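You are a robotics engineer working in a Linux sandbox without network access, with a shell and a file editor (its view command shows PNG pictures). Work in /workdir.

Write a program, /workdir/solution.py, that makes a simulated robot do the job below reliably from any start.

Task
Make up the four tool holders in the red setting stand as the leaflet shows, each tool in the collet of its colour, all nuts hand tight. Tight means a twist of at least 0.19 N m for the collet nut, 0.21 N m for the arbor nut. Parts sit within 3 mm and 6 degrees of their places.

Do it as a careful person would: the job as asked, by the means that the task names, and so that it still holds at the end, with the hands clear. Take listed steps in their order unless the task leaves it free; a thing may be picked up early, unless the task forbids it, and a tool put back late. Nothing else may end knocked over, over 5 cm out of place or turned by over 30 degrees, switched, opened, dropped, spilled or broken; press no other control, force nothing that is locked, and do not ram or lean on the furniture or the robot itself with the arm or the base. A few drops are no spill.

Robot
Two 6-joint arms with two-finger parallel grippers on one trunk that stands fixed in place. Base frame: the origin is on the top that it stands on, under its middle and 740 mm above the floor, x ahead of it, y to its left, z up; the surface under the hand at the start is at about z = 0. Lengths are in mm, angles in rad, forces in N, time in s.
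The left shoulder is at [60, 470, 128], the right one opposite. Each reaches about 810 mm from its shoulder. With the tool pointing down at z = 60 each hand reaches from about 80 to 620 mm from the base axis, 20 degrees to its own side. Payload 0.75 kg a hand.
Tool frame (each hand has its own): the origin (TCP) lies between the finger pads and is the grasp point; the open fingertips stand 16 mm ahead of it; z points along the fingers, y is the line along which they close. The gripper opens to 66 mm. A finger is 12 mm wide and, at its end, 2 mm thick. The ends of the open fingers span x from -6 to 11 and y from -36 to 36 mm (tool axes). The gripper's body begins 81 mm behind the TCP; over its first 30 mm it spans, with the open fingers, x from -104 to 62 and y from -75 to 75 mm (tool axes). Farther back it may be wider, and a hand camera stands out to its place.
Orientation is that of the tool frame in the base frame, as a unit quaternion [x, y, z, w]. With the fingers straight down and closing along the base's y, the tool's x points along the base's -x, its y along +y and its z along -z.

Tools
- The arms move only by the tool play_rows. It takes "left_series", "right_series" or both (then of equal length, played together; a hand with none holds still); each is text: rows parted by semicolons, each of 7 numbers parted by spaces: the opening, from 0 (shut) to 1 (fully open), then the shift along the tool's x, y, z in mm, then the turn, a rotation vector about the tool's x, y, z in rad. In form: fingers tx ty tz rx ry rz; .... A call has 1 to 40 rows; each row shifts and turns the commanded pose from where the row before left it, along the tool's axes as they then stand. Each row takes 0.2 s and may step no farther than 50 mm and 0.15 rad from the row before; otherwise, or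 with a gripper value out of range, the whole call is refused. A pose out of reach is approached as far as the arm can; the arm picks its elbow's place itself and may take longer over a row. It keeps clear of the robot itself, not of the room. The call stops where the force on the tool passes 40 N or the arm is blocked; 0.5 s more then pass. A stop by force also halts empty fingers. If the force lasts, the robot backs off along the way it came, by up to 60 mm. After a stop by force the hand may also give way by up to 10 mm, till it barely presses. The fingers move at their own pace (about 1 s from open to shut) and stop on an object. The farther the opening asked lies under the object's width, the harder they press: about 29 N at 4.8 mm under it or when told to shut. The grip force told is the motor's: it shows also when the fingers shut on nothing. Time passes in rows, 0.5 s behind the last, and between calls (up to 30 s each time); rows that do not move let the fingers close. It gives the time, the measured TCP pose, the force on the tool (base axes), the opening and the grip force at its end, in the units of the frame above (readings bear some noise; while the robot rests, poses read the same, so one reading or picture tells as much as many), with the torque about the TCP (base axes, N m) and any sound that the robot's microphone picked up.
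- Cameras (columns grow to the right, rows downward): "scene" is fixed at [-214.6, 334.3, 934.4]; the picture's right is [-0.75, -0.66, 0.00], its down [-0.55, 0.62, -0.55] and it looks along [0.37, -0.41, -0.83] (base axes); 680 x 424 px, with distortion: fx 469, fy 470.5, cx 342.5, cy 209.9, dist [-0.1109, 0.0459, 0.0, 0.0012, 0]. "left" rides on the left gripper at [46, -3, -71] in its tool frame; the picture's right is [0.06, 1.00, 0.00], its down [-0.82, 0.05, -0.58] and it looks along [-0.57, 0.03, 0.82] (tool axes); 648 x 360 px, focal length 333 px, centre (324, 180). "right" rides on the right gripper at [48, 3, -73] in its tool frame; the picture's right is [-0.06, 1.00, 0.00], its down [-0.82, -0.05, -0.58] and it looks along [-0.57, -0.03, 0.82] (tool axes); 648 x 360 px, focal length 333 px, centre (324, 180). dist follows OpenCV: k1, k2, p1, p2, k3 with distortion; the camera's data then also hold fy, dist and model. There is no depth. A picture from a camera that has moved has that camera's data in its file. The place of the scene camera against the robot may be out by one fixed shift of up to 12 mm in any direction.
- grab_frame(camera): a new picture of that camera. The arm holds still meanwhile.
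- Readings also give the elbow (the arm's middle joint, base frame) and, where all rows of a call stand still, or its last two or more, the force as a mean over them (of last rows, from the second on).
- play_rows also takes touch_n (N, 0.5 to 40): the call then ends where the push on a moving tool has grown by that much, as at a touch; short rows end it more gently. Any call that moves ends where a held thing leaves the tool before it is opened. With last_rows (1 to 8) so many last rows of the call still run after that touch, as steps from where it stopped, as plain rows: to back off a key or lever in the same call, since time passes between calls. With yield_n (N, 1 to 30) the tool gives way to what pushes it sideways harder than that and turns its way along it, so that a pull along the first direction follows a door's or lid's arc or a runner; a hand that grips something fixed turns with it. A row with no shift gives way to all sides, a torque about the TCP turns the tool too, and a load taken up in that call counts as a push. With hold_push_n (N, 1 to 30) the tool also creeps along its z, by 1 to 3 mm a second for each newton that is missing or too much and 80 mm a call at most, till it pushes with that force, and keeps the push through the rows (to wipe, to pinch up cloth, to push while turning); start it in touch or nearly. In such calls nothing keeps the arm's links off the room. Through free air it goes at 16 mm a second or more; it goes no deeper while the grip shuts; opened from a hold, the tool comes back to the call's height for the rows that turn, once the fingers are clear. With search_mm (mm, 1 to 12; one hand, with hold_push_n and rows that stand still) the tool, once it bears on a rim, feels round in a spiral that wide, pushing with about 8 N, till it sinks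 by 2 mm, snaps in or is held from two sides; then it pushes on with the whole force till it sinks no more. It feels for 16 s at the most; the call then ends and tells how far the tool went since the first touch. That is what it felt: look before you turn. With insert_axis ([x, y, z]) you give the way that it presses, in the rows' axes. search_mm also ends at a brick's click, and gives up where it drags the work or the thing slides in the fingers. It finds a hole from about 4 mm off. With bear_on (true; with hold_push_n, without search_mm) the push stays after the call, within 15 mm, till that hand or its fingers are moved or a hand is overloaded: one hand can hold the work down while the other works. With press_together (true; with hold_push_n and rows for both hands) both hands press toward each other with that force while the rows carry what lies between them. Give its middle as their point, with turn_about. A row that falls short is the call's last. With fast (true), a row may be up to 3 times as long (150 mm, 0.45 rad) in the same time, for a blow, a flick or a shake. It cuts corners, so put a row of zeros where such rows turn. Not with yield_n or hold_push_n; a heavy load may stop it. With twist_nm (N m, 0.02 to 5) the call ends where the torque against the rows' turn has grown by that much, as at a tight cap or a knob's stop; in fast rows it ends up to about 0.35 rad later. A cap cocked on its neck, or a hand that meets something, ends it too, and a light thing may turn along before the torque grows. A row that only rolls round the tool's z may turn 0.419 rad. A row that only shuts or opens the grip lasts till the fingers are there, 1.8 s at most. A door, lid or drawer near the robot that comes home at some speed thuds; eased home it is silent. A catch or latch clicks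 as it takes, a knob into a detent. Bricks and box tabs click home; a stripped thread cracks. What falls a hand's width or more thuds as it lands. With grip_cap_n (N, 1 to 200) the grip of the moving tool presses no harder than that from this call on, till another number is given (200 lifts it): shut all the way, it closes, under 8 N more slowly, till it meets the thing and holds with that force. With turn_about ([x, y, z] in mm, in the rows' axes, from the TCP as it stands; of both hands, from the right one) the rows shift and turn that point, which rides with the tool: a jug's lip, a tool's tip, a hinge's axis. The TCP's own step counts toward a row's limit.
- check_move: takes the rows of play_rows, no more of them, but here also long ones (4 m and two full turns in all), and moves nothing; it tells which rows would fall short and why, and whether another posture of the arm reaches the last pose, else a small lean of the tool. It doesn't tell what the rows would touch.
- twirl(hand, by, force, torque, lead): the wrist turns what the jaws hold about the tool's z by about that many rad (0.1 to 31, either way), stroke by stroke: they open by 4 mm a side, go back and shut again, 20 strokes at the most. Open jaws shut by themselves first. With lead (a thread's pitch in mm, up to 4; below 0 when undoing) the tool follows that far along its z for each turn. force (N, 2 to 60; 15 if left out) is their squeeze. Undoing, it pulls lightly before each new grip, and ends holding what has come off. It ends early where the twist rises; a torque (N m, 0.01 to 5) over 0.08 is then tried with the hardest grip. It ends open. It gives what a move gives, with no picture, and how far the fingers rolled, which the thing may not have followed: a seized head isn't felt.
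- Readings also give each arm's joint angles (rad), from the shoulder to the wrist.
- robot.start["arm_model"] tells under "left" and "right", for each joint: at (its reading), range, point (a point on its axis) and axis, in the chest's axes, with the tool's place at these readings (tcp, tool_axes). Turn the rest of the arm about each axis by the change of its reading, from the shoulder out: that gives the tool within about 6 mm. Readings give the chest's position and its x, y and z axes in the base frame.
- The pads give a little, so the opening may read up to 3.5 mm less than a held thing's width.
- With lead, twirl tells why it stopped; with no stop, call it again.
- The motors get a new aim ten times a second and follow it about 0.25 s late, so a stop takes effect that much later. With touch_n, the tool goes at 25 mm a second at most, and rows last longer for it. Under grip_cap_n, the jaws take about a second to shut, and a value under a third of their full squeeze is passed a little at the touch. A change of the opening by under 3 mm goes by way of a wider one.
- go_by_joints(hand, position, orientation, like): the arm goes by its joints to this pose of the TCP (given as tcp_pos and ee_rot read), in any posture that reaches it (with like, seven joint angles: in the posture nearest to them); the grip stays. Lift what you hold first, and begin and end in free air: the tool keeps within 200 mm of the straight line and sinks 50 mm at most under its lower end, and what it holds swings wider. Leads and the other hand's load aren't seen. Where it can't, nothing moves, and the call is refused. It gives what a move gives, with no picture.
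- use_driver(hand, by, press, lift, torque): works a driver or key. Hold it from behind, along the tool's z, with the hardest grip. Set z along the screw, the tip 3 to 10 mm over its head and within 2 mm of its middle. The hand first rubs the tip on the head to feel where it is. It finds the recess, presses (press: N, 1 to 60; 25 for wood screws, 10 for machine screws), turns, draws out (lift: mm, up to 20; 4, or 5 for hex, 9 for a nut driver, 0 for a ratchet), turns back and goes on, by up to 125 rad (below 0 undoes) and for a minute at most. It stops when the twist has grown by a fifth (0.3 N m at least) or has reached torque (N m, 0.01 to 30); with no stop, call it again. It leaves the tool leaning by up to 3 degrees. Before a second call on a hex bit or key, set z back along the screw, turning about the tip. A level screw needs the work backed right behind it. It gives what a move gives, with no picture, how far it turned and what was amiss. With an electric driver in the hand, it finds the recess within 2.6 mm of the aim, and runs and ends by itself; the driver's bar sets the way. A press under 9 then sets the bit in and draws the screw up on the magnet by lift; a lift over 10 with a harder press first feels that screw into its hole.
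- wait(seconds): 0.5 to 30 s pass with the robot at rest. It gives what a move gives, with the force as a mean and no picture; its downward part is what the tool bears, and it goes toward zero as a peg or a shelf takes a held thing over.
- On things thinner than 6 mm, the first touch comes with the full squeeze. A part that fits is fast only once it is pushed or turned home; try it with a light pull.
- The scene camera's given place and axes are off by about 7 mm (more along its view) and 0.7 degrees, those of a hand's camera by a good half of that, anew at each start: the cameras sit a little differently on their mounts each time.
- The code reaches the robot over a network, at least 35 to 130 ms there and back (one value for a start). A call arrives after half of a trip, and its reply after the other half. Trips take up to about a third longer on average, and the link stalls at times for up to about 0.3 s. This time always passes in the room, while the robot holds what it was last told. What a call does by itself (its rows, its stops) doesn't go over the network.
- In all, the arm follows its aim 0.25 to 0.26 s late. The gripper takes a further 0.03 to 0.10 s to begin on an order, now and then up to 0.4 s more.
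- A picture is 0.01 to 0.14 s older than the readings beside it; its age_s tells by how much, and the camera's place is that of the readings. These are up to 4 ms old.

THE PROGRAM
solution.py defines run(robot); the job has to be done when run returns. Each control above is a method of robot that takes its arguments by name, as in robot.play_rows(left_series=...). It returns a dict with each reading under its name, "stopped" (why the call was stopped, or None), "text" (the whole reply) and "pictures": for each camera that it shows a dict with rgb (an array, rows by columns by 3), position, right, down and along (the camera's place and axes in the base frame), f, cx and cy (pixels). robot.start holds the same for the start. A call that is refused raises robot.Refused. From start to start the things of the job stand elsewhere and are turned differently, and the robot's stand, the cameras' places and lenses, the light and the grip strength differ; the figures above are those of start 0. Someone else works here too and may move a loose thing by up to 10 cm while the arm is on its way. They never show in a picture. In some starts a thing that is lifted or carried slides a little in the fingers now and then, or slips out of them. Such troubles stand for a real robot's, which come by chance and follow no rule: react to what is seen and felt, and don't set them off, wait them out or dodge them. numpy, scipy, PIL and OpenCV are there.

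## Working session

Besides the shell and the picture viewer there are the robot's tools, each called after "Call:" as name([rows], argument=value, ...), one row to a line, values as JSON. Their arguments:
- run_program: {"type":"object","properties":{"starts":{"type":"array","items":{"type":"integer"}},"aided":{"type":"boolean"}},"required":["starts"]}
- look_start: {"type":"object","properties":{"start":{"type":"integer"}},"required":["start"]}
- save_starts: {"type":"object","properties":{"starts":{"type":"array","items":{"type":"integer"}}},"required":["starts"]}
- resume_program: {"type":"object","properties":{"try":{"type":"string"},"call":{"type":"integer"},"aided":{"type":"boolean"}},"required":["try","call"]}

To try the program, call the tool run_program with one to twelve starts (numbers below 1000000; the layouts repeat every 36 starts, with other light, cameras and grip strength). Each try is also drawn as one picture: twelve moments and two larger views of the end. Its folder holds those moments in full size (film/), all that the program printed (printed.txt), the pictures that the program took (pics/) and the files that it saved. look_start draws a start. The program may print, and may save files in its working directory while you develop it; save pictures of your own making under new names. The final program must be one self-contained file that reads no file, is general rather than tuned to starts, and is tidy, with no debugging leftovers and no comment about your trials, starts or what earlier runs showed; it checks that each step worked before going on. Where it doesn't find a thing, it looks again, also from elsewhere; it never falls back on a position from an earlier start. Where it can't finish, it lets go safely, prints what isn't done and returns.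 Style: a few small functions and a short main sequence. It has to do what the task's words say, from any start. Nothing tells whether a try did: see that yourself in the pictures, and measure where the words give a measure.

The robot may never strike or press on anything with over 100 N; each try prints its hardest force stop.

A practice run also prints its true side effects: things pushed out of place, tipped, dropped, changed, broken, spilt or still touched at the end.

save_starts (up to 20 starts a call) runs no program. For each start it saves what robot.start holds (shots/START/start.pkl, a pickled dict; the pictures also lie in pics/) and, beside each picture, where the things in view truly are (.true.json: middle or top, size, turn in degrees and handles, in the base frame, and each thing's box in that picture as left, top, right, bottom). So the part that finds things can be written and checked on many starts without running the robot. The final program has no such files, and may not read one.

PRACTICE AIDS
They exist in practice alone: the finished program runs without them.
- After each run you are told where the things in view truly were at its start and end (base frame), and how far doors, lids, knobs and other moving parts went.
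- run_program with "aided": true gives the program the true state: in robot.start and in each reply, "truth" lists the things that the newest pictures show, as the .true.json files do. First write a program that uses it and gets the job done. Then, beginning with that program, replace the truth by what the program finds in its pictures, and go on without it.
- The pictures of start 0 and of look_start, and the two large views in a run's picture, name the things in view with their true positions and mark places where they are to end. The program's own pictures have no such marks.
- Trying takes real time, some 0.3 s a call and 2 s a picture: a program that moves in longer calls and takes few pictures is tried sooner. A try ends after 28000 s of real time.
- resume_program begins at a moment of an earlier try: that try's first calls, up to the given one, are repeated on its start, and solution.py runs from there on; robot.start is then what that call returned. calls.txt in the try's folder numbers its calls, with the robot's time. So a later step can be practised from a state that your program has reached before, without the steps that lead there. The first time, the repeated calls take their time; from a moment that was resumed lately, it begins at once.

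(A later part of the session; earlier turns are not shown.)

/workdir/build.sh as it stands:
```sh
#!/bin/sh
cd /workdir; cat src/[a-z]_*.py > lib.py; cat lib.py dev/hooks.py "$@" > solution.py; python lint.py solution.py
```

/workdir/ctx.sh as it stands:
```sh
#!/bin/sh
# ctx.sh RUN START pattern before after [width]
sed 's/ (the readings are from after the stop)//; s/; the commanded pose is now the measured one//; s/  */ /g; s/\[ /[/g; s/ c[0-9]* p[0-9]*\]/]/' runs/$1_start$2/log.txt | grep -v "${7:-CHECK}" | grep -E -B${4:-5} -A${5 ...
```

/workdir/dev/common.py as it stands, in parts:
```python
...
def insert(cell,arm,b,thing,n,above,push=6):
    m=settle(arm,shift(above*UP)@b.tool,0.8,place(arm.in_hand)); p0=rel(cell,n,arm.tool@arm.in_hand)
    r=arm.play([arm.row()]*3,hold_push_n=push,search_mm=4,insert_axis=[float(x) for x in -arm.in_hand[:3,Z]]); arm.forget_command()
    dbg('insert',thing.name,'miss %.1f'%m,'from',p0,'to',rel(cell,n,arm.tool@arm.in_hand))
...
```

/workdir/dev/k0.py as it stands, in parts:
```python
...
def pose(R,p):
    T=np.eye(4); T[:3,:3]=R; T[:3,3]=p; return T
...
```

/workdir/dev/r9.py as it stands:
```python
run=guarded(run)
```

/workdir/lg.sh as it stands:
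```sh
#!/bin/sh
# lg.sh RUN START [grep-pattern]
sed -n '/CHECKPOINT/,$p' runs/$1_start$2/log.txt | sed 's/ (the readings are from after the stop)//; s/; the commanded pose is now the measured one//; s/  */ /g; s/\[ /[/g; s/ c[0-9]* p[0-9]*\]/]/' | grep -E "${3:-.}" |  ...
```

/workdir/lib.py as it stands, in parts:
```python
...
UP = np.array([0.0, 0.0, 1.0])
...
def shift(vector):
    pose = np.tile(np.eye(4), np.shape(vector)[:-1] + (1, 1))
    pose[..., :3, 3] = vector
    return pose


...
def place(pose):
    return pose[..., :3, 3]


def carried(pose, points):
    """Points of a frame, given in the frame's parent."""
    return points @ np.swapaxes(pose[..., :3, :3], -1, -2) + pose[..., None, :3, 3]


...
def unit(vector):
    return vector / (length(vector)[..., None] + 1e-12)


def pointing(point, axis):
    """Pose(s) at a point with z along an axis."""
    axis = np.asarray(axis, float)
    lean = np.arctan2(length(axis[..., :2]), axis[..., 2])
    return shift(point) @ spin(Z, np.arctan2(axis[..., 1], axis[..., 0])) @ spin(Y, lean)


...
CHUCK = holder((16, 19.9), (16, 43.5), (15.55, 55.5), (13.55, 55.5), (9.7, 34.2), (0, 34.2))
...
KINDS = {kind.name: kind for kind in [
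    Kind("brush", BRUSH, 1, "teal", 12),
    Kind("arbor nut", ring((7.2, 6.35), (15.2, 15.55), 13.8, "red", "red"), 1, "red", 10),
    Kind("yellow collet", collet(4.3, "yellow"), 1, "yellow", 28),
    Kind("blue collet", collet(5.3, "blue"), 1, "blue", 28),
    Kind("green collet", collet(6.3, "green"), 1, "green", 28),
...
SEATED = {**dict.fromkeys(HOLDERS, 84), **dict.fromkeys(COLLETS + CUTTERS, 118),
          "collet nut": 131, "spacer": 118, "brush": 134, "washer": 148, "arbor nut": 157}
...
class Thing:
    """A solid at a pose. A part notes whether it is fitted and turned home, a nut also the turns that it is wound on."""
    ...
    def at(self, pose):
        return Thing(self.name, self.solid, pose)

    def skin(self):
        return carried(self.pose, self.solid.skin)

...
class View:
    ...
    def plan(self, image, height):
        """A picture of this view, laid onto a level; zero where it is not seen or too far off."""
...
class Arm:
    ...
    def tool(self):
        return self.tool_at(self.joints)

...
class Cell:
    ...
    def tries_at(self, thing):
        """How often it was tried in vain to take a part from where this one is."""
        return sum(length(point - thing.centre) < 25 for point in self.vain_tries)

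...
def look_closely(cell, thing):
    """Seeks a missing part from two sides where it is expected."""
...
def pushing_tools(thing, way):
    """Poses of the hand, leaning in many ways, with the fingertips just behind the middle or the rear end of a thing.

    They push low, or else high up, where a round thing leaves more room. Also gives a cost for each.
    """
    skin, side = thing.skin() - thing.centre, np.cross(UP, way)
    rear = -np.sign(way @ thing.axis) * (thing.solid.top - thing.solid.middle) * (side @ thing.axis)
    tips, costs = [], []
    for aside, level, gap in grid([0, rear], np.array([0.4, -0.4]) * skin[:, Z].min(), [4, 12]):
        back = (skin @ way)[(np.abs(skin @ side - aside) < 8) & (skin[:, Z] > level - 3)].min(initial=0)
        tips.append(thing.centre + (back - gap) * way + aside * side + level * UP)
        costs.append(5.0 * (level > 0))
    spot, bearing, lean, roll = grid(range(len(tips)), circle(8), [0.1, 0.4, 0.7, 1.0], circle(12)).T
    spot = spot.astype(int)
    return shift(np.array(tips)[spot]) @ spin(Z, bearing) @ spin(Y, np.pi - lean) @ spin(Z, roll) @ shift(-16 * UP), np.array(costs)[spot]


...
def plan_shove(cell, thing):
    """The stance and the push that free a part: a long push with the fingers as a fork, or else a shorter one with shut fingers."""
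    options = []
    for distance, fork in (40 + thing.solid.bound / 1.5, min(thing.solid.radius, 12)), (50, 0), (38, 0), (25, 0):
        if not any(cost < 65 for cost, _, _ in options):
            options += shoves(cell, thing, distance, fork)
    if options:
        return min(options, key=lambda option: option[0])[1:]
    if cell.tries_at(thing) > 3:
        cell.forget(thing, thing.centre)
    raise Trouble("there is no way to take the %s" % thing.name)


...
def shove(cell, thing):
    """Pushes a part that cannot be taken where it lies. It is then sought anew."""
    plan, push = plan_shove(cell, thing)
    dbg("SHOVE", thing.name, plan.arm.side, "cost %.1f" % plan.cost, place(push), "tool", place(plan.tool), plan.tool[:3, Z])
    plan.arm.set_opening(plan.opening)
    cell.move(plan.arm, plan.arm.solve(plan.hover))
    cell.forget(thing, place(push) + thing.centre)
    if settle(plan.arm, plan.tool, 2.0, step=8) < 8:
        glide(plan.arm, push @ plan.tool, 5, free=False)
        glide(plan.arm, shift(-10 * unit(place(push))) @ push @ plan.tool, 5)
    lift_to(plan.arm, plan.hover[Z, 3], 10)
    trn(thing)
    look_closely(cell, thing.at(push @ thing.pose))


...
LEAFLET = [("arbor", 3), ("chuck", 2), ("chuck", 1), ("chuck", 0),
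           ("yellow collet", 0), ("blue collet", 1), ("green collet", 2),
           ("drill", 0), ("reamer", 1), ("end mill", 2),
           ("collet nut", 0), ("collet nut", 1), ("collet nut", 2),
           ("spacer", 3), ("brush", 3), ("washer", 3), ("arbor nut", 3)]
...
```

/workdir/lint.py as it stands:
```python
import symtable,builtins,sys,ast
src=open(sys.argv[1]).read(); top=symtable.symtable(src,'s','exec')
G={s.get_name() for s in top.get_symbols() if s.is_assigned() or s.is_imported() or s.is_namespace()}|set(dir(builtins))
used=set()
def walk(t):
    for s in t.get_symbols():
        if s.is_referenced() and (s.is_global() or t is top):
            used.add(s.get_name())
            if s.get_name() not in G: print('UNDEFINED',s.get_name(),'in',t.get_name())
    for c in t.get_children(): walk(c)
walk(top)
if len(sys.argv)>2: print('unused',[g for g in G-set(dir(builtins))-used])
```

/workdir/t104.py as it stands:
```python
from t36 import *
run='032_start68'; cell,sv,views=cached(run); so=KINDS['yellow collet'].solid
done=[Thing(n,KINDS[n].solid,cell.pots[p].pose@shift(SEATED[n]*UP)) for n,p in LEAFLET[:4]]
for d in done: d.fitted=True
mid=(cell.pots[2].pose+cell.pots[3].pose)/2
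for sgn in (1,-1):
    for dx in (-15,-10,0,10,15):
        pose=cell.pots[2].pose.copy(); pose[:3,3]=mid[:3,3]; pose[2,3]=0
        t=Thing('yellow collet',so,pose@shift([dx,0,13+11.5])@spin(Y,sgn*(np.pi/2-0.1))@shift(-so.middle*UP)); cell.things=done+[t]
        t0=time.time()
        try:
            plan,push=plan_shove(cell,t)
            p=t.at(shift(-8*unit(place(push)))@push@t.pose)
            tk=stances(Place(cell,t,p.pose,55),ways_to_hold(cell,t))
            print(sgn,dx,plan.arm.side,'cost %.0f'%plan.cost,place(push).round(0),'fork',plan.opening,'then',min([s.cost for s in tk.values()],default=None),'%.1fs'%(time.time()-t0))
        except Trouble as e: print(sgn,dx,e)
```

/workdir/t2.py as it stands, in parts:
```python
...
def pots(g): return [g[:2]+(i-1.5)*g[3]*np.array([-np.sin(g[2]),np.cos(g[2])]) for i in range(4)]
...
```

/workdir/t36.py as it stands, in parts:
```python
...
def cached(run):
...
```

```bash
cd /workdir && cat > tmp/e89.py <<'EOF'
import sys; sys.path.insert(0,'.'); from ed import *
sub('i','''        back = (skin @ way)[(np.abs(skin @ side - aside) < 8) & (skin[:, Z] > level - 3)].min(initial=0)
        tips.append(thing.centre + (back - gap) * way + aside * side + level * UP)
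        costs.append(5.0 * (level > 0))
''','''        met = skin[(np.abs(skin @ side - aside) < 8) & (skin[:, Z] > level - 3)]
        tips.append(thing.centre + ((met @ way).min(initial=0) - gap) * way + aside * side + level * UP)
        costs.append(5.0 * (level > 0) if np.any(met[:, Z] > level + 4) else 99)
''')
sub('i','''        return min(options, key=lambda option: option[0])[1:]
    if cell.tries_at''','''        return min(options, key=lambda option: option[0] + cell.chance.uniform(0, 6 * (cell.tries_at(thing) - 1)))[1:]
    if cell.tries_at''')
sub('i','''    """The stance and the push that free a part: a long push with the fingers as a fork, or else a shorter one with shut fingers."""
''','''    """The stance and the push that free a part: a long push with the fingers as a fork, or else a shorter one with shut fingers.

    The more often it has been tried, the more the choice is left to chance.
    """
''')
sub('j','''    look_closely(cell, thing.at(push @ thing.pose))''','''    look_closely(cell, thing.at(shift(0.6 * place(push)) @ thing.pose))''')
EOF
python tmp/e89.py; cat src/[a-z]_*.py > lib.py
cat > t107.py <<'EOF'
from t36 import *
run='033_start78'; cell,sv,views=cached(run)
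done=[Thing(n,KINDS[n].solid,cell.pots[p].pose@shift(SEATED[n]*UP)) for n,p in LEAFLET[:3]]
for d in done: d.fitted=True
t=Thing('chuck',CHUCK,pointing(np.array([428.21,233.45,22.28]),unit(np.array([-0.09,-1,0])))); cell.things=done+[t]
for k in range(4):
    cell.vain_tries.append(t.centre); plan,push=plan_shove(cell,t)
    print(plan.arm.side,'cost %.0f'%plan.cost,place(push).round(0),'fork',plan.opening,'tips',carried(plan.tool,16*UP[None])[0].round(0),plan.tool[:3,Z])
EOF
python t107.py; python t104.py | cut -c1-90; for s in 73 76 79 80 81; do echo == $s; ./ctx.sh 033 $s "TROUBLE" 3 0 170 "CHECK|settle"; done | cut -c1-170 | head -60
```

```text
left cost 23 [-73.  43.   0.] fork 12 tips [437. 170.  31.] [ 0.39  0.   -0.92]
left cost 13 [-46.  19.   0.] fork 0 tips [439. 172.  31.] [ 0.39  0.   -0.92]
left cost 14 [-49.   7.   0.] fork 0 tips [441. 175.  31.] [ 0.39  0.   -0.92]
left cost 13 [-45.  22.   0.] fork 0 tips [438. 171.  31.] [ 0.39  0.   -0.92]
== 73
[242.4] SEARCH arbor
[242.4] follow up arbor 0.43 [77.82 144.65 20.42]
[250.6] found arbor 0.47 [74.35 145.38 20.56] [0.99 -0.14 -0. ]
[250.6] TROUBLE the arbor was not where it had been
== 76
[222.1] let go [-0.9 -1.91 0.51]
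[233.7] look chuck pic [42] match 0.63 [-0.46 0.79 0.03] at [296.21 36.86 91.03] [-0.01 -0. 1. ]
[233.7] look chuck pic [42] match 0.63 [-0.46 0.79 0.03] at [296.21 36.86 91.03] [-0.01 -0. 1. ]
[235.1] TROUBLE the right arm cannot reach
--
[422.0] settle 1 [0.35 0.09 -1.98]
[423.2] gripped chuck left h -16 tilt 120 gap 28.0
[425.3] CALL play_rows [] stopped stopped in row 6 (left hand): the held thing left the tool | F[0.7, 0.0, 2.3] T[0.05, 0.03, 0.03] gap 0.0
[425.3] TROUBLE the left hand was stopped
--
[547.5] settle 1 [0.42 0.34 -0.16]
[551.4] settle 4 [-0.36 -0.58 1.12]
[552.8] gripped blue collet left h 31 tilt 0 gap 0.0
[552.8] TROUBLE the fingers missed the blue collet
== 79
[295.6] SEARCH arbor
[295.6] follow up arbor 0.47 [382.78 141.75 21.09]
[302.9] found arbor 0.40 [386.74 141.27 23.01] [-0.98 0.18 -0.01]
[302.9] TROUBLE the arbor was not where it had been
--
[402.6] settle 1 [0.67 0.65 -0.66]
[404.2] settle 1 [-0.22 -0.01 -1.29]
[405.9] gripped chuck left h 10 tilt -50 gap 0.0
[405.9] TROUBLE the fingers missed the chuck
== 80
[511.4] SEARCH chuck
[515.1] follow up chuck 0.21 [416.15 80.42 26.42]
[527.3] found chuck 0.35 [431.08 82.62 20.12] [-0.98 -0.19 -0. ]
[527.3] TROUBLE the chuck was not where it had been
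--
[1214.9] settle 1 [-0.38 0.08 -0.19]
[1216.3] gripped brush right h 19 tilt 0 gap 54.7
[1218.4] CALL play_rows [] stopped stopped in row 6 (right hand): the held thing left the tool | F[0.6, 0.3, 2.4] T[0.01, 0.02, -0.01] gap 0.0
[1218.4] TROUBLE the right hand was stopped
== 81
[1037.6] SEARCH collet nut
[1037.6] follow up collet nut 0.55 [274.01 -210.06 37.51]
[1043.2] found collet nut 0.58 [274.52 -209.63 35.27] [-0.01 0. 1. ]
[1043.2] TROUBLE the collet nut was not where it had been
--
[1067.3] believed [274.76 -209.45 89.5 ] tilt 0.5
[1067.3] TRUE collet nut [279.0, -210.0, 89.0] yaw -86.0 tilt 0 [78.0, 100.0]
[1070.0] CALL play_rows [] stopped stopped in row 9 (right hand): the held thing left the tool | F[1.7, 3.6, -1.2] T[0.03, 0.01, 0.01] gap 0.0
[1070.0] TROUBLE the right arm was stopped on its way
--
[1309.1] believed [206.41 -271.97 84.15] tilt 0.3
[1309.1] TRUE brush washer [211.0, -273.0, 84.0] yaw -87.0 tilt 0 [79.0, 89.0]
[1311.7] CALL play_rows [] stopped stopped in row 9 (right hand): the held thing left the tool | heard: thud F[3.0, 3.9, 1.2] T[0.04, 0.05, 0.04] gap 0.0
[1311.7] TROUBLE the right arm was stopped on its wayTraceback (most recent call last):
  File "/workdir/t104.py", line 12, in <module>
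    plan,push=plan_shove(cell,t)
              ~~~~~~~~~~^^^^^^^^
  File "/workdir/lib.py", line 1969, in plan_shove
    return min(options, key=lambda option: option[0] + cell.chance.uniform(0, 6 * (cell.tries_at(thing) - 1)))[1:]
           ~~~^^^^^^^^^^^^^^^^^^^^^^^^^^^^^^^^^^^^^^^^^^^^^^^^^^^^^^^^^^^^^^^^^^^^^^^^^^^^^^^^^^^^^^^^^^^^^^^^
  File "/workdir/lib.py", line 1969, in <lambda>
    return min(options, key=lambda option: option[0] + cell.chance.uniform(0, 6 * (cell.tries_at(thing) - 1)))[1:]
                                                       ~~~~~~~~~~~~~~~~~~~^^^^^^^^^^^^^^^^^^^^^^^^^^^^^^^^^^^
  File "numpy/random/_generator.pyx", line 1098, in numpy.random._generator.Generator.uniform
  File "numpy/random/_common.pyx", line 635, in numpy.random._common.cont
  File "numpy/random/_common.pyx", line 433, in numpy.random._common.check_constraint
ValueError: high - low < 0
```

```bash
cd /workdir && cat > tmp/e90.py <<'EOF'
import sys; sys.path.insert(0,'.'); from ed import *
sub('i','''option[0] + cell.chance.uniform(0, 6 * (cell.tries_at(thing) - 1)))[1:]''','''option[0] + 6 * (cell.tries_at(thing) - 1) * cell.chance.random())[1:]''')
EOF
python tmp/e90.py; ./build.sh dev/r9.py; python t104.py | cut -c1-90; rm -rf tmp/src_034; cp -r src tmp/src_034
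```

```text
UNDEFINED self in top
UNDEFINED self in top
UNDEFINED points in top
1 -15 right cost 14 [38.  1.  0.] fork 0 then 16.631063978160523 2.1s
1 -10 right cost 14 [38. -4.  0.] fork 0 then 14.880894368280732 1.8s
1 0 left cost 11 [25.  0.  0.] fork 0 then 15.881111549428704 1.8s
1 10 left cost 18 [23. -9.  0.] fork 0 then 11.963180147997315 2.3s
1 15 left cost 16 [-25.   3.   0.] fork 0 then None 2.6s
-1 -15 right cost 10 [25.  3.  0.] fork 0 then None 2.3s
-1 -10 left cost 11 [37. -6.  0.] fork 0 then 23.63602884768643 1.7s
-1 0 left cost 10 [-25.  -2.   0.] fork 0 then 14.942008754557307 2.2s
-1 10 left cost 33 [24. -6.  0.] fork 0 then 19.136135629633735 2.4s
-1 15 left cost 25 [25.  1.  0.] fork 0 then 13.635586850622252 2.3s
```

Call:
run_program(starts=[82,83,84,85,86,87,88,89,90,91], aided=true)

```text
start 82: the program ran to its end; ended at 1876 s after 1876 calls; force stops 0; side effects: none; picture: runs/034_start82/film.png
truly, at the start (base frame, mm): collet chuck middle [410.0, 52.0, 22.0], turned -110.0 degrees; yellow collet middle [607.0, -352.0, 17.0], turned -169.0 degrees; collet chuck middle [418.0, 218.0, 22.0], turned -111.0 degrees; blue collet middle [125.0, -26.0, 17.0], turned 29.0 degrees; reamer middle [361.0, -236.0, 58.0], turned -69.0 degrees; collet chuck middle [167.0, 5.0, 22.0], turned 117.0 degrees; green collet middle [444.0, -36.0, 17.0], turned 148.0 degrees; end mill middle [387.0, -303.0, 50.0], turned -69.0 degrees; spacer sleeve middle [162.0, -285.0, 32.0], turned -69.0 degrees; deburring brush middle [187.0, -350.0, 31.0], turned -69.0 degrees; brush washer middle [202.0, -415.0, 29.0], turned -125.0 degrees; collet nut middle [317.0, -276.0, 35.0], turned -9.0 degrees; collet nut middle [275.0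, -347.0, 35.0], turned -69.0 degrees; collet nut middle [302.0, -414.0, 35.0], turned -69.0 degrees; arbor nut middle [236.0, -473.0, 31.0], turned -69.0 degrees; collet board middle [287.0, -343.0, 12.0], turned -69.0 degrees
truly, at the end (base frame, mm): collet chuck middle [295.0, -12.0, 77.0], turned 89.0 degrees; drill middle [295.0, 158.0, 166.0], turned 116.0 degrees; collet chuck middle [295.0, 72.0, 77.0], turned -91.0 degrees; blue collet middle [295.0, 72.0, 135.0], turned 15.0 degrees; reamer middle [295.0, 72.0, 168.0], turned -42.0 degrees; collet chuck middle [295.0, 158.0, 77.0], turned 89.0 degrees; end mill middle [295.0, -12.0, 160.0], turned -35.0 degrees; brush arbor middle [295.0, -97.0, 91.0], turned -91.0 degrees; spacer sleeve middle [295.0, -98.0, 126.0], turned -72.0 degrees; deburring brush middle [295.0, -98.0, 141.0], turned -63.0 degrees; brush washer middle [295.0, -98.0, 152.0], turned -90.0 degrees; collet nut middle [295.0, 158.0, 142.0], turned -145.0 degrees; collet nut middle [295.0, 72.0, 142.0], turned 118.0 degrees; collet nut middle [295.0, -12.0, 142.0], turned 140.0 degrees; arbor nut middle [295.0, -97.0, 164.0], turned 141.0 degrees; holder carrier middle [331.0, 318.0, 40.0], turned -101.0 degrees
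Starting over: the arbor has slipped out
All four holders are made up.

start 83: the program ran to its end; ended at 1524 s after 1455 calls; force stops 0; side effects: none; picture: runs/034_start83/film.png
truly, at the start (base frame, mm): collet chuck middle [207.0, -72.0, 22.0], turned 21.0 degrees; yellow collet middle [172.0, -164.0, 17.0], turned 155.0 degrees; drill middle [453.0, -467.0, 56.0], turned -90.0 degrees; collet chuck middle [398.0, 32.0, 22.0], turned -15.0 degrees; blue collet middle [416.0, -564.0, 17.0], turned 36.0 degrees; reamer middle [453.0, -323.0, 58.0], turned -90.0 degrees; collet chuck middle [241.0, 360.0, 22.0], turned -5.0 degrees; green collet middle [391.0, -150.0, 17.0], turned 174.0 degrees; end mill middle [453.0, -395.0, 50.0], turned -90.0 degrees; brush arbor middle [507.0, 321.0, 23.0], turned -133.0 degrees; spacer sleeve middle [250.0, -295.0, 32.0], turned -90.0 degrees; deburring brush middle [250.0, -365.0, 31.0], turned -90.0 degrees; brush washer middle [250.0, -438.0, 29.0], turned -90.0 degrees; collet nut middle [333.0, -323.0, 35.0], turned -90.0 degrees; collet nut middle [346.0, -403.0, 35.0], turned 100.0 degrees; collet nut middle [330.0, -487.0, 35.0], turned 106.0 degrees
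truly, at the end (base frame, mm): collet chuck middle [295.0, -112.0, 77.0], turned 89.0 degrees; yellow collet middle [295.0, 57.0, 135.0], turned 162.0 degrees; drill middle [296.0, 58.0, 166.0], turned -26.0 degrees; collet chuck middle [295.0, 57.0, 77.0], turned -91.0 degrees; blue collet middle [295.0, -28.0, 135.0], turned 83.0 degrees; reamer middle [295.0, -28.0, 168.0], turned -49.0 degrees; collet chuck middle [295.0, -28.0, 77.0], turned 89.0 degrees; green collet middle [295.0, -112.0, 135.0], turned -160.0 degrees; end mill middle [295.0, -112.0, 160.0], turned -45.0 degrees; brush arbor middle [295.0, -197.0, 91.0], turned 89.0 degrees; spacer sleeve middle [295.0, -198.0, 126.0], turned -144.0 degrees; deburring brush middle [295.0, -197.0, 141.0], turned -70.0 degrees; brush washer middle [295.0, -198.0, 152.0], turned -86.0 degrees; collet nut middle [295.0, -28.0, 142.0], turned 88.0 degrees; collet nut middle [295.0, -112.0, 142.0], turned -98.0 degrees; collet nut middle [295.0, 57.0, 142.0], turned 61.0 degrees
Starting over: the yellow collet was not where it had been
Starting over: the right arm was stopped on its way
Starting over: the left hand was stopped
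All four holders are made up.

start 84: the program ran to its end; ended at 1529 s after 1556 calls; force stops 0; side effects: none; picture: runs/034_start84/film.png
truly, at the start (base frame, mm): collet chuck middle [126.0, 89.0, 22.0], turned 76.0 degrees; yellow collet middle [380.0, -363.0, 17.0], turned -126.0 degrees; drill middle [417.0, -603.0, 56.0], turned -93.0 degrees; collet chuck middle [231.0, 277.0, 22.0], turned -171.0 degrees; blue collet middle [438.0, -254.0, 17.0], turned -161.0 degrees; reamer middle [424.0, -459.0, 58.0], turned -93.0 degrees; collet chuck middle [376.0, 24.0, 23.0], turned -166.0 degrees; green collet middle [578.0, -572.0, 17.0], turned -149.0 degrees; end mill middle [420.0, -531.0, 50.0], turned -93.0 degrees; brush arbor middle [452.0, 195.0, 22.0], turned 78.0 degrees; spacer sleeve middle [222.0, -421.0, 32.0], turned -93.0 degrees; deburring brush middle [219.0, -491.0, 31.0], turned -93.0 degrees; brush washer middle [216.0, -564.0, 29.0], turned -93.0 degrees; collet nut middle [304.0, -453.0, 35.0], turned -93.0 degrees; collet nut middle [301.0, -525.0, 35.0], turned -93.0 degrees; collet nut middle [335.0, -595.0, 35.0], turned 21.0 degrees
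truly, at the end (base frame, mm): collet chuck middle [295.0, -43.0, 77.0], turned -91.0 degrees; yellow collet middle [295.0, -43.0, 135.0], turned -166.0 degrees; drill middle [295.0, -43.0, 166.0], turned -15.0 degrees; collet chuck middle [295.0, -212.0, 77.0], turned 89.0 degrees; blue collet middle [295.0, -127.0, 135.0], turned -179.0 degrees; reamer middle [296.0, -127.0, 168.0], turned -53.0 degrees; collet chuck middle [295.0, -128.0, 77.0], turned -91.0 degrees; green collet middle [295.0, -213.0, 135.0], turned -92.0 degrees; end mill middle [295.0, -213.0, 160.0], turned 67.0 degrees; brush arbor middle [295.0, -298.0, 91.0], turned 89.0 degrees; spacer sleeve middle [295.0, -298.0, 126.0], turned -86.0 degrees; deburring brush middle [295.0, -298.0, 141.0], turned -57.0 degrees; brush washer middle [295.0, -298.0, 152.0], turned 33.0 degrees; collet nut middle [295.0, -212.0, 142.0], turned 18.0 degrees; collet nut middle [295.0, -128.0, 142.0], turned 64.0 degrees; collet nut middle [295.0, -43.0, 142.0], turned -93.0 degrees
Starting over: the chuck has slipped out
Starting over: the end mill has slipped out
Starting over: the right hand was stopped
All four holders are made up.

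start 85: the program ran to its end; ended at 1667 s after 1694 calls; force stops 0; side effects: none; picture: runs/034_start85/film.png
truly, at the start (base frame, mm): collet chuck middle [192.0, 109.0, 21.0], turned 38.0 degrees; yellow collet middle [414.0, 15.0, 17.0], turned -2.0 degrees; drill middle [453.0, -367.0, 56.0], turned -90.0 degrees; collet chuck middle [214.0, 234.0, 22.0], turned -121.0 degrees; blue collet middle [176.0, -291.0, 17.0], turned 60.0 degrees; reamer middle [453.0, -223.0, 58.0], turned -90.0 degrees; collet chuck middle [399.0, 250.0, 22.0], turned 41.0 degrees; green collet middle [108.0, -174.0, 17.0], turned 144.0 degrees; end mill middle [453.0, -295.0, 50.0], turned -90.0 degrees; brush arbor middle [427.0, 381.0, 22.0], turned -82.0 degrees; spacer sleeve middle [250.0, -195.0, 32.0], turned -90.0 degrees; deburring brush middle [250.0, -265.0, 31.0], turned -90.0 degrees; brush washer middle [250.0, -338.0, 29.0], turned -90.0 degrees; collet nut middle [333.0, -223.0, 35.0], turned -90.0 degrees; collet nut middle [333.0, -295.0, 35.0], turned -90.0 degrees; collet nut middle [353.0, -362.0, 35.0], turned -121.0 degrees
truly, at the end (base frame, mm): collet chuck middle [295.0, -13.0, 77.0], turned -91.0 degrees; yellow collet middle [295.0, 158.0, 135.0], turned -3.0 degrees; drill middle [295.0, 158.0, 166.0], turned -174.0 degrees; collet chuck middle [295.0, 72.0, 77.0], turned 89.0 degrees; reamer middle [295.0, 73.0, 168.0], turned -54.0 degrees; collet chuck middle [295.0, 158.0, 77.0], turned -91.0 degrees; end mill middle [296.0, -13.0, 160.0], turned -60.0 degrees; brush arbor middle [295.0, -97.0, 91.0], turned 89.0 degrees; spacer sleeve middle [295.0, -97.0, 126.0], turned 37.0 degrees; deburring brush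 middle [295.0, -97.0, 141.0], turned -77.0 degrees; brush washer middle [295.0, -97.0, 152.0], turned -71.0 degrees; collet nut middle [295.0, 158.0, 142.0], turned 171.0 degrees; collet nut middle [295.0, 72.0, 142.0], turned 81.0 degrees; collet nut middle [295.0, -13.0, 142.0], turned 147.0 degrees; arbor nut middle [295.0, -97.0, 164.0], turned 104.0 degrees; holder carrier middle [311.0, 364.0, 40.0], turned -89.0 degrees
Starting over: the collet nut was not where it had been
All four holders are made up.

start 86: the program ran to its end; ended at 1613 s after 1609 calls; force stops 0; side effects: none; picture: runs/034_start86/film.png
truly, at the start (base frame, mm): collet chuck middle [172.0, 172.0, 22.0], turned -172.0 degrees; yellow collet middle [366.0, 140.0, 17.0], turned 82.0 degrees; drill middle [412.0, -304.0, 56.0], turned -85.0 degrees; collet chuck middle [347.0, 524.0, 22.0], turned 80.0 degrees; blue collet middle [618.0, -168.0, 17.0], turned 46.0 degrees; reamer middle [399.0, -161.0, 58.0], turned -85.0 degrees; collet chuck middle [460.0, 566.0, 22.0], turned 20.0 degrees; green collet middle [146.0, -159.0, 17.0], turned 79.0 degrees; end mill middle [406.0, -232.0, 50.0], turned -85.0 degrees; brush arbor middle [324.0, 443.0, 22.0], turned 117.0 degrees; spacer sleeve middle [220.0, -160.0, 32.0], turned -2.0 degrees; deburring brush middle [201.0, -221.0, 31.0], turned -85.0 degrees; brush washer middle [208.0, -294.0, 29.0], turned -85.0 degrees; collet nut middle [279.0, -151.0, 35.0], turned 179.0 degrees; collet nut middle [286.0, -243.0, 35.0], turned -85.0 degrees; collet nut middle [293.0, -315.0, 35.0], turned -85.0 degrees
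truly, at the end (base frame, mm): collet chuck middle [295.0, 88.0, 77.0], turned -91.0 degrees; yellow collet middle [295.0, 257.0, 135.0], turned 14.0 degrees; drill middle [295.0, 257.0, 166.0], turned 115.0 degrees; collet chuck middle [295.0, 257.0, 77.0], turned -91.0 degrees; blue collet middle [295.0, 173.0, 135.0], turned 8.0 degrees; reamer middle [295.0, 173.0, 168.0], turned 173.0 degrees; collet chuck middle [295.0, 173.0, 77.0], turned -91.0 degrees; green collet middle [295.0, 87.0, 135.0], turned 122.0 degrees; end mill middle [295.0, 87.0, 160.0], turned -56.0 degrees; brush arbor middle [295.0, 2.0, 91.0], turned -91.0 degrees; spacer sleeve middle [295.0, 2.0, 126.0], turned -5.0 degrees; deburring brush middle [295.0, 3.0, 141.0], turned -82.0 degrees; brush washer middle [295.0, 2.0, 152.0], turned -79.0 degrees; collet nut middle [295.0, 173.0, 142.0], turned -46.0 degrees; collet nut middle [295.0, 257.0, 142.0], turned 124.0 degrees; collet nut middle [295.0, 88.0, 142.0], turned 124.0 degrees
Starting over: the left hand was stopped
Starting over: the collet nut was not where it had been
All four holders are made up.

start 87: the program ran to its end; ended at 2511 s after 2550 calls; force stops 0; side effects: ts tool1 on the floor; picture: runs/034_start87/film.png
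truly, at the start (base frame, mm): collet chuck middle [396.0, 278.0, 22.0], turned 101.0 degrees; yellow collet middle [402.0, -322.0, 17.0], turned 40.0 degrees; drill middle [453.0, -567.0, 56.0], turned -90.0 degrees; collet chuck middle [295.0, 259.0, 22.0], turned -26.0 degrees; blue collet middle [390.0, -242.0, 17.0], turned -19.0 degrees; reamer middle [453.0, -423.0, 58.0], turned -90.0 degrees; collet chuck middle [173.0, -175.0, 22.0], turned -119.0 degrees; green collet middle [175.0, -615.0, 17.0], turned 11.0 degrees; end mill middle [453.0, -495.0, 50.0], turned -90.0 degrees; brush arbor middle [240.0, 68.0, 22.0], turned 127.0 degrees; spacer sleeve middle [250.0, -395.0, 32.0], turned -90.0 degrees; deburring brush middle [250.0, -465.0, 31.0], turned -90.0 degrees; brush washer middle [250.0, -538.0, 29.0], turned -90.0 degrees; collet nut middle [333.0, -423.0, 35.0], turned -90.0 degrees; collet nut middle [333.0, -495.0, 35.0], turned -90.0 degrees; collet nut middle [363.0, -556.0, 35.0], turned 96.0 degrees
truly, at the end (base frame, mm): collet chuck middle [295.0, -127.0, 77.0], turned -89.0 degrees; yellow collet middle [296.0, -42.0, 135.0], turned 59.0 degrees; drill middle [296.0, -42.0, 166.0], turned -14.0 degrees; collet chuck middle [295.0, -43.0, 77.0], turned 90.0 degrees; blue collet middle [296.0, -127.0, 135.0], turned 1.0 degrees; reamer middle [-493.0, -276.0, -735.0], turned -71.0 degrees; collet chuck middle [295.0, -213.0, 77.0], turned -90.0 degrees; green collet middle [295.0, -212.0, 135.0], turned 111.0 degrees; end mill middle [453.0, -495.0, 50.0], turned -90.0 degrees; brush arbor middle [295.0, -297.0, 91.0], turned -90.0 degrees; spacer sleeve middle [250.0, -395.0, 32.0], turned -90.0 degrees; deburring brush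 middle [250.0, -465.0, 31.0], turned -90.0 degrees; brush washer middle [250.0, -538.0, 29.0], turned -90.0 degrees; collet nut middle [333.0, -423.0, 35.0], turned -90.0 degrees; collet nut middle [333.0, -495.0, 35.0], turned -90.0 degrees; collet nut middle [363.0, -556.0, 35.0], turned 96.0 degrees
Starting over: the reamer was not where it had been
Starting over: there is no way to take the reamer
Starting over: there is no way to take the reamer
Starting over: there is no way to take the reamer
Starting over: there is no way to take the reamer
Starting over: there is no way to take the reamer
Starting over: there is no way to take the reamer
Starting over: there is no way to take the reamer
Starting over: there is no way to take the reamer
Starting over: the fingers missed the reamer
Starting over: there is no way to take the reamer
Starting over: there is no way to take the reamer
Starting over: there is no way to take the reamer
Starting over: there is no way to take the reamer
Starting over: there is no way to take the reamer
Starting over: the reamer was not where it had been
Starting over: there is no way to take the reamer
Starting over: the reamer was not where it had been
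The reamer is not to be found.
Not done: reamer at T5, end mill at T6, collet nut at T4, collet nut at T5, collet nut at T6, spacer at T7, brush at T7, washer at T7, arbor nut at T7

start 88: the program ran to its end; ended at 1377 s after 1421 calls; force stops 0; side effects: none; picture: runs/034_start88/film.png
truly, at the start (base frame, mm): collet chuck middle [246.0, 248.0, 22.0], turned -60.0 degrees; yellow collet middle [199.0, -242.0, 17.0], turned 3.0 degrees; drill middle [468.0, -492.0, 56.0], turned -82.0 degrees; collet chuck middle [344.0, 410.0, 22.0], turned 38.0 degrees; blue collet middle [90.0, -283.0, 17.0], turned 158.0 degrees; reamer middle [448.0, -350.0, 58.0], turned -82.0 degrees; collet chuck middle [391.0, 38.0, 22.0], turned 138.0 degrees; green collet middle [412.0, -108.0, 17.0], turned -133.0 degrees; end mill middle [458.0, -421.0, 50.0], turned -82.0 degrees; brush arbor middle [474.0, 353.0, 22.0], turned -40.0 degrees; spacer sleeve middle [270.0, -346.0, 32.0], turned -57.0 degrees; deburring brush middle [263.0, -421.0, 31.0], turned 53.0 degrees; brush washer middle [263.0, -492.0, 29.0], turned -82.0 degrees; collet nut middle [329.0, -366.0, 35.0], turned -82.0 degrees; collet nut middle [339.0, -438.0, 35.0], turned -82.0 degrees; collet nut middle [412.0, -454.0, 35.0], turned -115.0 degrees
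truly, at the end (base frame, mm): collet chuck middle [295.0, 57.0, 77.0], turned 89.0 degrees; yellow collet middle [295.0, 57.0, 135.0], turned 7.0 degrees; drill middle [295.0, 57.0, 166.0], turned -8.0 degrees; collet chuck middle [295.0, -113.0, 77.0], turned 89.0 degrees; blue collet middle [295.0, -28.0, 135.0], turned 163.0 degrees; reamer middle [295.0, -27.0, 168.0], turned -51.0 degrees; collet chuck middle [295.0, -27.0, 77.0], turned 89.0 degrees; green collet middle [295.0, -113.0, 135.0], turned -127.0 degrees; end mill middle [295.0, -113.0, 160.0], turned -31.0 degrees; brush arbor middle [295.0, -198.0, 91.0], turned -91.0 degrees; spacer sleeve middle [295.0, -198.0, 126.0], turned -37.0 degrees; deburring brush middle [295.0, -198.0, 141.0], turned 71.0 degrees; brush washer middle [295.0, -198.0, 152.0], turned -22.0 degrees; collet nut middle [295.0, -113.0, 142.0], turned 78.0 degrees; collet nut middle [295.0, -27.0, 142.0], turned 104.0 degrees; collet nut middle [295.0, 57.0, 142.0], turned 88.0 degrees
All four holders are made up.

start 89: the program ran to its end; ended at 1307 s after 1336 calls; force stops 0; side effects: none; picture: runs/034_start89/film.png
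truly, at the start (base frame, mm): collet chuck middle [131.0, 285.0, 22.0], turned -98.0 degrees; yellow collet middle [333.0, -611.0, 17.0], turned 176.0 degrees; drill middle [421.0, -488.0, 56.0], turned -91.0 degrees; collet chuck middle [437.0, 231.0, 22.0], turned -96.0 degrees; blue collet middle [179.0, -585.0, 17.0], turned 140.0 degrees; reamer middle [423.0, -344.0, 58.0], turned -91.0 degrees; collet chuck middle [416.0, -24.0, 22.0], turned 168.0 degrees; green collet middle [413.0, -120.0, 17.0], turned 171.0 degrees; end mill middle [422.0, -416.0, 50.0], turned -91.0 degrees; brush arbor middle [162.0, 41.0, 22.0], turned 55.0 degrees; spacer sleeve middle [220.0, -313.0, 32.0], turned -91.0 degrees; deburring brush middle [220.0, -383.0, 31.0], turned -91.0 degrees; brush washer middle [219.0, -456.0, 29.0], turned -91.0 degrees; collet nut middle [303.0, -342.0, 35.0], turned -91.0 degrees; collet nut middle [343.0, -410.0, 35.0], turned -15.0 degrees; collet nut middle [301.0, -486.0, 35.0], turned -91.0 degrees
truly, at the end (base frame, mm): collet chuck middle [295.0, 58.0, 77.0], turned 89.0 degrees; yellow collet middle [295.0, 57.0, 135.0], turned -89.0 degrees; drill middle [295.0, 57.0, 166.0], turned -31.0 degrees; collet chuck middle [295.0, -28.0, 77.0], turned 89.0 degrees; blue collet middle [295.0, -28.0, 135.0], turned -90.0 degrees; reamer middle [295.0, -27.0, 168.0], turned -51.0 degrees; collet chuck middle [295.0, -113.0, 77.0], turned 89.0 degrees; green collet middle [295.0, -113.0, 135.0], turned 179.0 degrees; end mill middle [295.0, -113.0, 160.0], turned -45.0 degrees; brush arbor middle [295.0, -197.0, 91.0], turned -91.0 degrees; deburring brush middle [295.0, -197.0, 141.0], turned -106.0 degrees; brush washer middle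 [295.0, -197.0, 152.0], turned -55.0 degrees; collet nut middle [295.0, -28.0, 142.0], turned 96.0 degrees; collet nut middle [295.0, -113.0, 142.0], turned 171.0 degrees; collet nut middle [295.0, 58.0, 142.0], turned 171.0 degrees; arbor nut middle [295.0, -197.0, 164.0], turned 131.0 degrees
Starting over: the right arm was stopped on its way
All four holders are made up.

start 90: the program ran to its end; ended at 1388 s after 1364 calls; force stops 0; side effects: none; picture: runs/034_start90/film.png
truly, at the start (base frame, mm): collet chuck middle [169.0, 302.0, 22.0], turned -70.0 degrees; yellow collet middle [367.0, -558.0, 17.0], turned 43.0 degrees; drill middle [435.0, -432.0, 56.0], turned -89.0 degrees; collet chuck middle [384.0, 259.0, 22.0], turned -80.0 degrees; blue collet middle [176.0, -135.0, 17.0], turned 142.0 degrees; reamer middle [432.0, -288.0, 58.0], turned -89.0 degrees; collet chuck middle [209.0, -32.0, 22.0], turned 4.0 degrees; green collet middle [399.0, -151.0, 17.0], turned -7.0 degrees; brush arbor middle [168.0, 125.0, 22.0], turned -117.0 degrees; spacer sleeve middle [390.0, -286.0, 32.0], turned -111.0 degrees; deburring brush middle [230.0, -333.0, 31.0], turned -89.0 degrees; brush washer middle [318.0, -379.0, 29.0], turned -23.0 degrees; collet nut middle [388.0, -396.0, 35.0], turned -160.0 degrees; collet nut middle [326.0, -307.0, 35.0], turned -60.0 degrees; collet nut middle [318.0, -453.0, 35.0], turned -119.0 degrees; arbor nut middle [214.0, -447.0, 31.0], turned 121.0 degrees
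truly, at the end (base frame, mm): collet chuck middle [295.0, 107.0, 77.0], turned -91.0 degrees; yellow collet middle [296.0, 107.0, 135.0], turned 119.0 degrees; drill middle [296.0, 107.0, 166.0], turned 162.0 degrees; collet chuck middle [295.0, 22.0, 77.0], turned -91.0 degrees; blue collet middle [295.0, 23.0, 135.0], turned 149.0 degrees; reamer middle [295.0, 23.0, 168.0], turned -41.0 degrees; collet chuck middle [295.0, -63.0, 77.0], turned -91.0 degrees; green collet middle [295.0, -62.0, 135.0], turned 60.0 degrees; end mill middle [295.0, -62.0, 160.0], turned -122.0 degrees; brush arbor middle [295.0, -148.0, 91.0], turned -91.0 degrees; spacer sleeve middle [295.0, -148.0, 126.0], turned -91.0 degrees; deburring brush middle [295.0, -148.0, 141.0], turned -77.0 degrees; brush washer middle [295.0, -148.0, 152.0], turned 3.0 degrees; collet nut middle [295.0, -63.0, 142.0], turned -42.0 degrees; collet nut middle [295.0, 107.0, 142.0], turned 77.0 degrees; collet nut middle [295.0, 22.0, 142.0], turned 67.0 degrees
Starting over: the collet nut was not where it had been
All four holders are made up.

start 91: the program ran to its end; ended at 1481 s after 1483 calls; force stops 0; side effects: none; picture: runs/034_start91/film.png
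truly, at the start (base frame, mm): collet chuck middle [121.0, 257.0, 22.0], turned -47.0 degrees; yellow collet middle [50.0, -163.0, 17.0], turned 125.0 degrees; drill middle [426.0, -434.0, 56.0], turned -84.0 degrees; collet chuck middle [404.0, 386.0, 22.0], turned -92.0 degrees; blue collet middle [326.0, -209.0, 17.0], turned -130.0 degrees; reamer middle [411.0, -291.0, 58.0], turned -84.0 degrees; collet chuck middle [142.0, -13.0, 22.0], turned 142.0 degrees; green collet middle [595.0, -275.0, 17.0], turned -38.0 degrees; end mill middle [418.0, -363.0, 50.0], turned -84.0 degrees; brush arbor middle [409.0, 267.0, 22.0], turned 122.0 degrees; spacer sleeve middle [206.0, -284.0, 32.0], turned -84.0 degrees; deburring brush middle [213.0, -354.0, 31.0], turned -84.0 degrees; brush washer middle [221.0, -426.0, 29.0], turned -84.0 degrees; collet nut middle [363.0, -313.0, 35.0], turned -173.0 degrees; collet nut middle [299.0, -375.0, 35.0], turned -84.0 degrees; collet nut middle [306.0, -447.0, 35.0], turned -84.0 degrees
truly, at the end (base frame, mm): collet chuck middle [245.0, -62.0, 77.0], turned 89.0 degrees; yellow collet middle [245.0, 107.0, 135.0], turned 113.0 degrees; drill middle [245.0, 107.0, 166.0], turned 143.0 degrees; collet chuck middle [245.0, 107.0, 77.0], turned -91.0 degrees; reamer middle [246.0, 22.0, 168.0], turned -43.0 degrees; collet chuck middle [245.0, 22.0, 77.0], turned -91.0 degrees; green collet middle [245.0, -63.0, 135.0], turned 89.0 degrees; end mill middle [245.0, -63.0, 160.0], turned -36.0 degrees; brush arbor middle [245.0, -148.0, 91.0], turned 89.0 degrees; deburring brush middle [245.0, -148.0, 141.0], turned -65.0 degrees; brush washer middle [245.0, -148.0, 152.0], turned -73.0 degrees; collet nut middle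 [245.0, 107.0, 142.0], turned 119.0 degrees; collet nut middle [245.0, -62.0, 142.0], turned 74.0 degrees; collet nut middle [245.0, 22.0, 142.0], turned 124.0 degrees; arbor nut middle [245.0, -148.0, 164.0], turned 143.0 degrees; holder carrier middle [293.0, 342.0, 40.0], turned -90.0 degrees
Starting over: the left arm cannot reach
All four holders are made up.
```

```bash
cd /workdir; python summ.py 034 | cut -c1-330; ./lg.sh 034 87 . 175 | sed -n '/DONE drill/,/TROUBLE/p' | grep -v "settle\|follow up" | head -50
```

```text
034_start82 done 17 1875.7 c1876 p226  cpu 272 rss 410 BAD ['TRUE arbor nut [237.0, -472.0, 88.0] yaw -68.0 tilt 0'] {'the arbor has slipped out': 1, 'SEARCH': 2} tw [0.49, 0.58, 0.54, 0.5]
034_start83 done 17 1523.7 c1455 p154  cpu 129 rss 388   {'SEARCH': 3, 'the yellow collet was not where it had been': 1, 'left the tool': 2, 'the right arm was stopped on its way': 1, 'the left hand was stopped': 1} tw [0.67, 0.62, 0.6, 0.68]
034_start84 done 17 1529.0 c1556 p169  cpu 175 rss 401   {'the chuck has slipped out': 1, 'left the tool': 3, 'SEARCH': 3, 'the end mill has slipped out': 1, 'the right hand was stopped': 1} tw [0.61, 0.47, 0.61, 0.48]
034_start85 done 17 1667.0 c1694 p169  cpu 127 rss 399   {'SEARCH': 1, 'the collet nut was not where it had been': 1} tw [0.55, 0.52, 0.6, 0.45]
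034_start86 done 17 1612.8 c1609 p163  cpu 126 rss 400   {'left the tool': 1, 'the left hand was stopped': 1, 'SEARCH': 2, 'the collet nut was not where it had been': 1} tw [0.54, 0.54, 0.57, 0.53]
034_start87 done 8 2510.7 c2550 p470  cpu 391 rss 399   {'SEARCH': 21, 'the reamer was not where it had been': 3, 'there is no way to take the reamer': 14, 'the fingers missed the reamer': 1} tw []
034_start88 done 17 1376.5 c1421 p145  cpu 123 rss 393   {} tw [0.73, 0.56, 0.46, 0.51]
034_start89 done 17 1306.7 c1336 p140  cpu 114 rss 407   {'left the tool': 1, 'the right arm was stopped on its way': 1, 'SEARCH': 1} tw [0.56, 0.58, 0.61, 0.46]
034_start90 done 17 1388.3 c1364 p137  cpu 116 rss 398   {'SEARCH': 1, 'the collet nut was not where it had been': 1} tw [0.49, 0.52, 0.47, 0.46]
034_start91 done 17 1481.5 c1483 p148  cpu 129 rss 408 BAD ['TRUE arbor nut [228.0, -486.0, 89.0] yaw -84.0 tilt 0'] {'the left arm cannot reach': 1} tw [0.53, 0.5, 0.51, 0.41]
[561.9] DONE drill 0
[565.9] look reamer pic [87] match 0.48 [-1.27 -2.04 -0.25] at [462.63 -420.02 7.63] [-0. 0.01 1. ]
[565.9] TRUE reamer [453.0, -423.0, 58.0] yaw -90.0 tilt 0 [8.0, 108.0]
[565.9] PLAN reamer cost 0.1 take 0.0 from [462.49 -419.66 57.62] to [301.71 -124.99 118. ] [0. 0. 1.]
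[568.6] look reamer pic [87, 88] match 0.36 [-0.88 1.02 0.3 ] at [461.26 -418.6 7.92] [0.01 -0. 1. ]
[573.6] gripped reamer right h 76 tilt 0 gap 8.6
[575.5] load reamer pic 89 share 0.32 gap 8.6 [0.05 0.02 0. 1.64 0.04 0.83]
[575.5] believed [460.74 -419.7 112.34] tilt 0.5
[575.5] TRUE reamer [454.0, -424.0, 97.0] yaw -97.0 tilt 1 [46.0, 147.0]
[578.5] load reamer pic 90 share 0.28 gap 8.7 [0.21 0. -0.01 0.83 -0.19 0.37]
[578.5] believed [310.62 -132.67 210.76] tilt 0.9
[578.5] TRUE reamer [307.0, -133.0, 196.0] yaw -52.0 tilt 3 [145.0, 246.0]
[578.5] target share 0.27 [-0.62 1.6 0.03]
[586.1] peck 0 0 [-2.89 5.57 36.87]
[592.0] peck 1.7 0 [5.57 4.03 36.42]
[600.3] peck -1.7 0 [0.71 4.95 34.54]
[604.8] peck 0 1.5 [1.29 2.64 37.45]
[613.5] peck 0 -1.5 [-0.91 -1.89 20.79]
[614.8] slid to 11 [-2.54 -1.6 10.91]
[616.0] slid to 0 [-2.64 -1.49 0.47]
[616.0] put at [-2.07 -0.76 0.49]
[616.0] TRUE reamer [286.0, -137.0, 156.0] yaw -49.0 tilt 29 [109.0, 202.0]
[617.7] SOUND heard: thud F[0.8, 2.2, 0.3] T[0.02, 0.03, 0.01] gap 25.7
[617.7] let go [-1.89 -1.36 0.15]
[621.1] look reamer pic [91] match 0.06 [0.27 0.18 9.26] at [302.03 -124.86 127.26] [-0. 0. 1.]
[624.5] look reamer pic [92] match 0.01 [0.34 -0.15 -7.19] at [302.09 -125.08 110.81] [-0. -0. 1.]
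[632.0] look reamer pic [93] match 0.05 [-0.08 0.04 -4.83] at [301.58 -125.06 113.17] [0. 0. 1.]
[632.0] TRUE reamer [257.0, -115.0, 17.0] yaw 6.0 tilt 90 [12.0, 23.0]
[632.0] SEARCH reamer
[641.2] found reamer 0.31 [262.74 -111.33 12.53] [-0.1 0.99 0.05]
[641.2] TROUBLE the reamer was not where it had been
```

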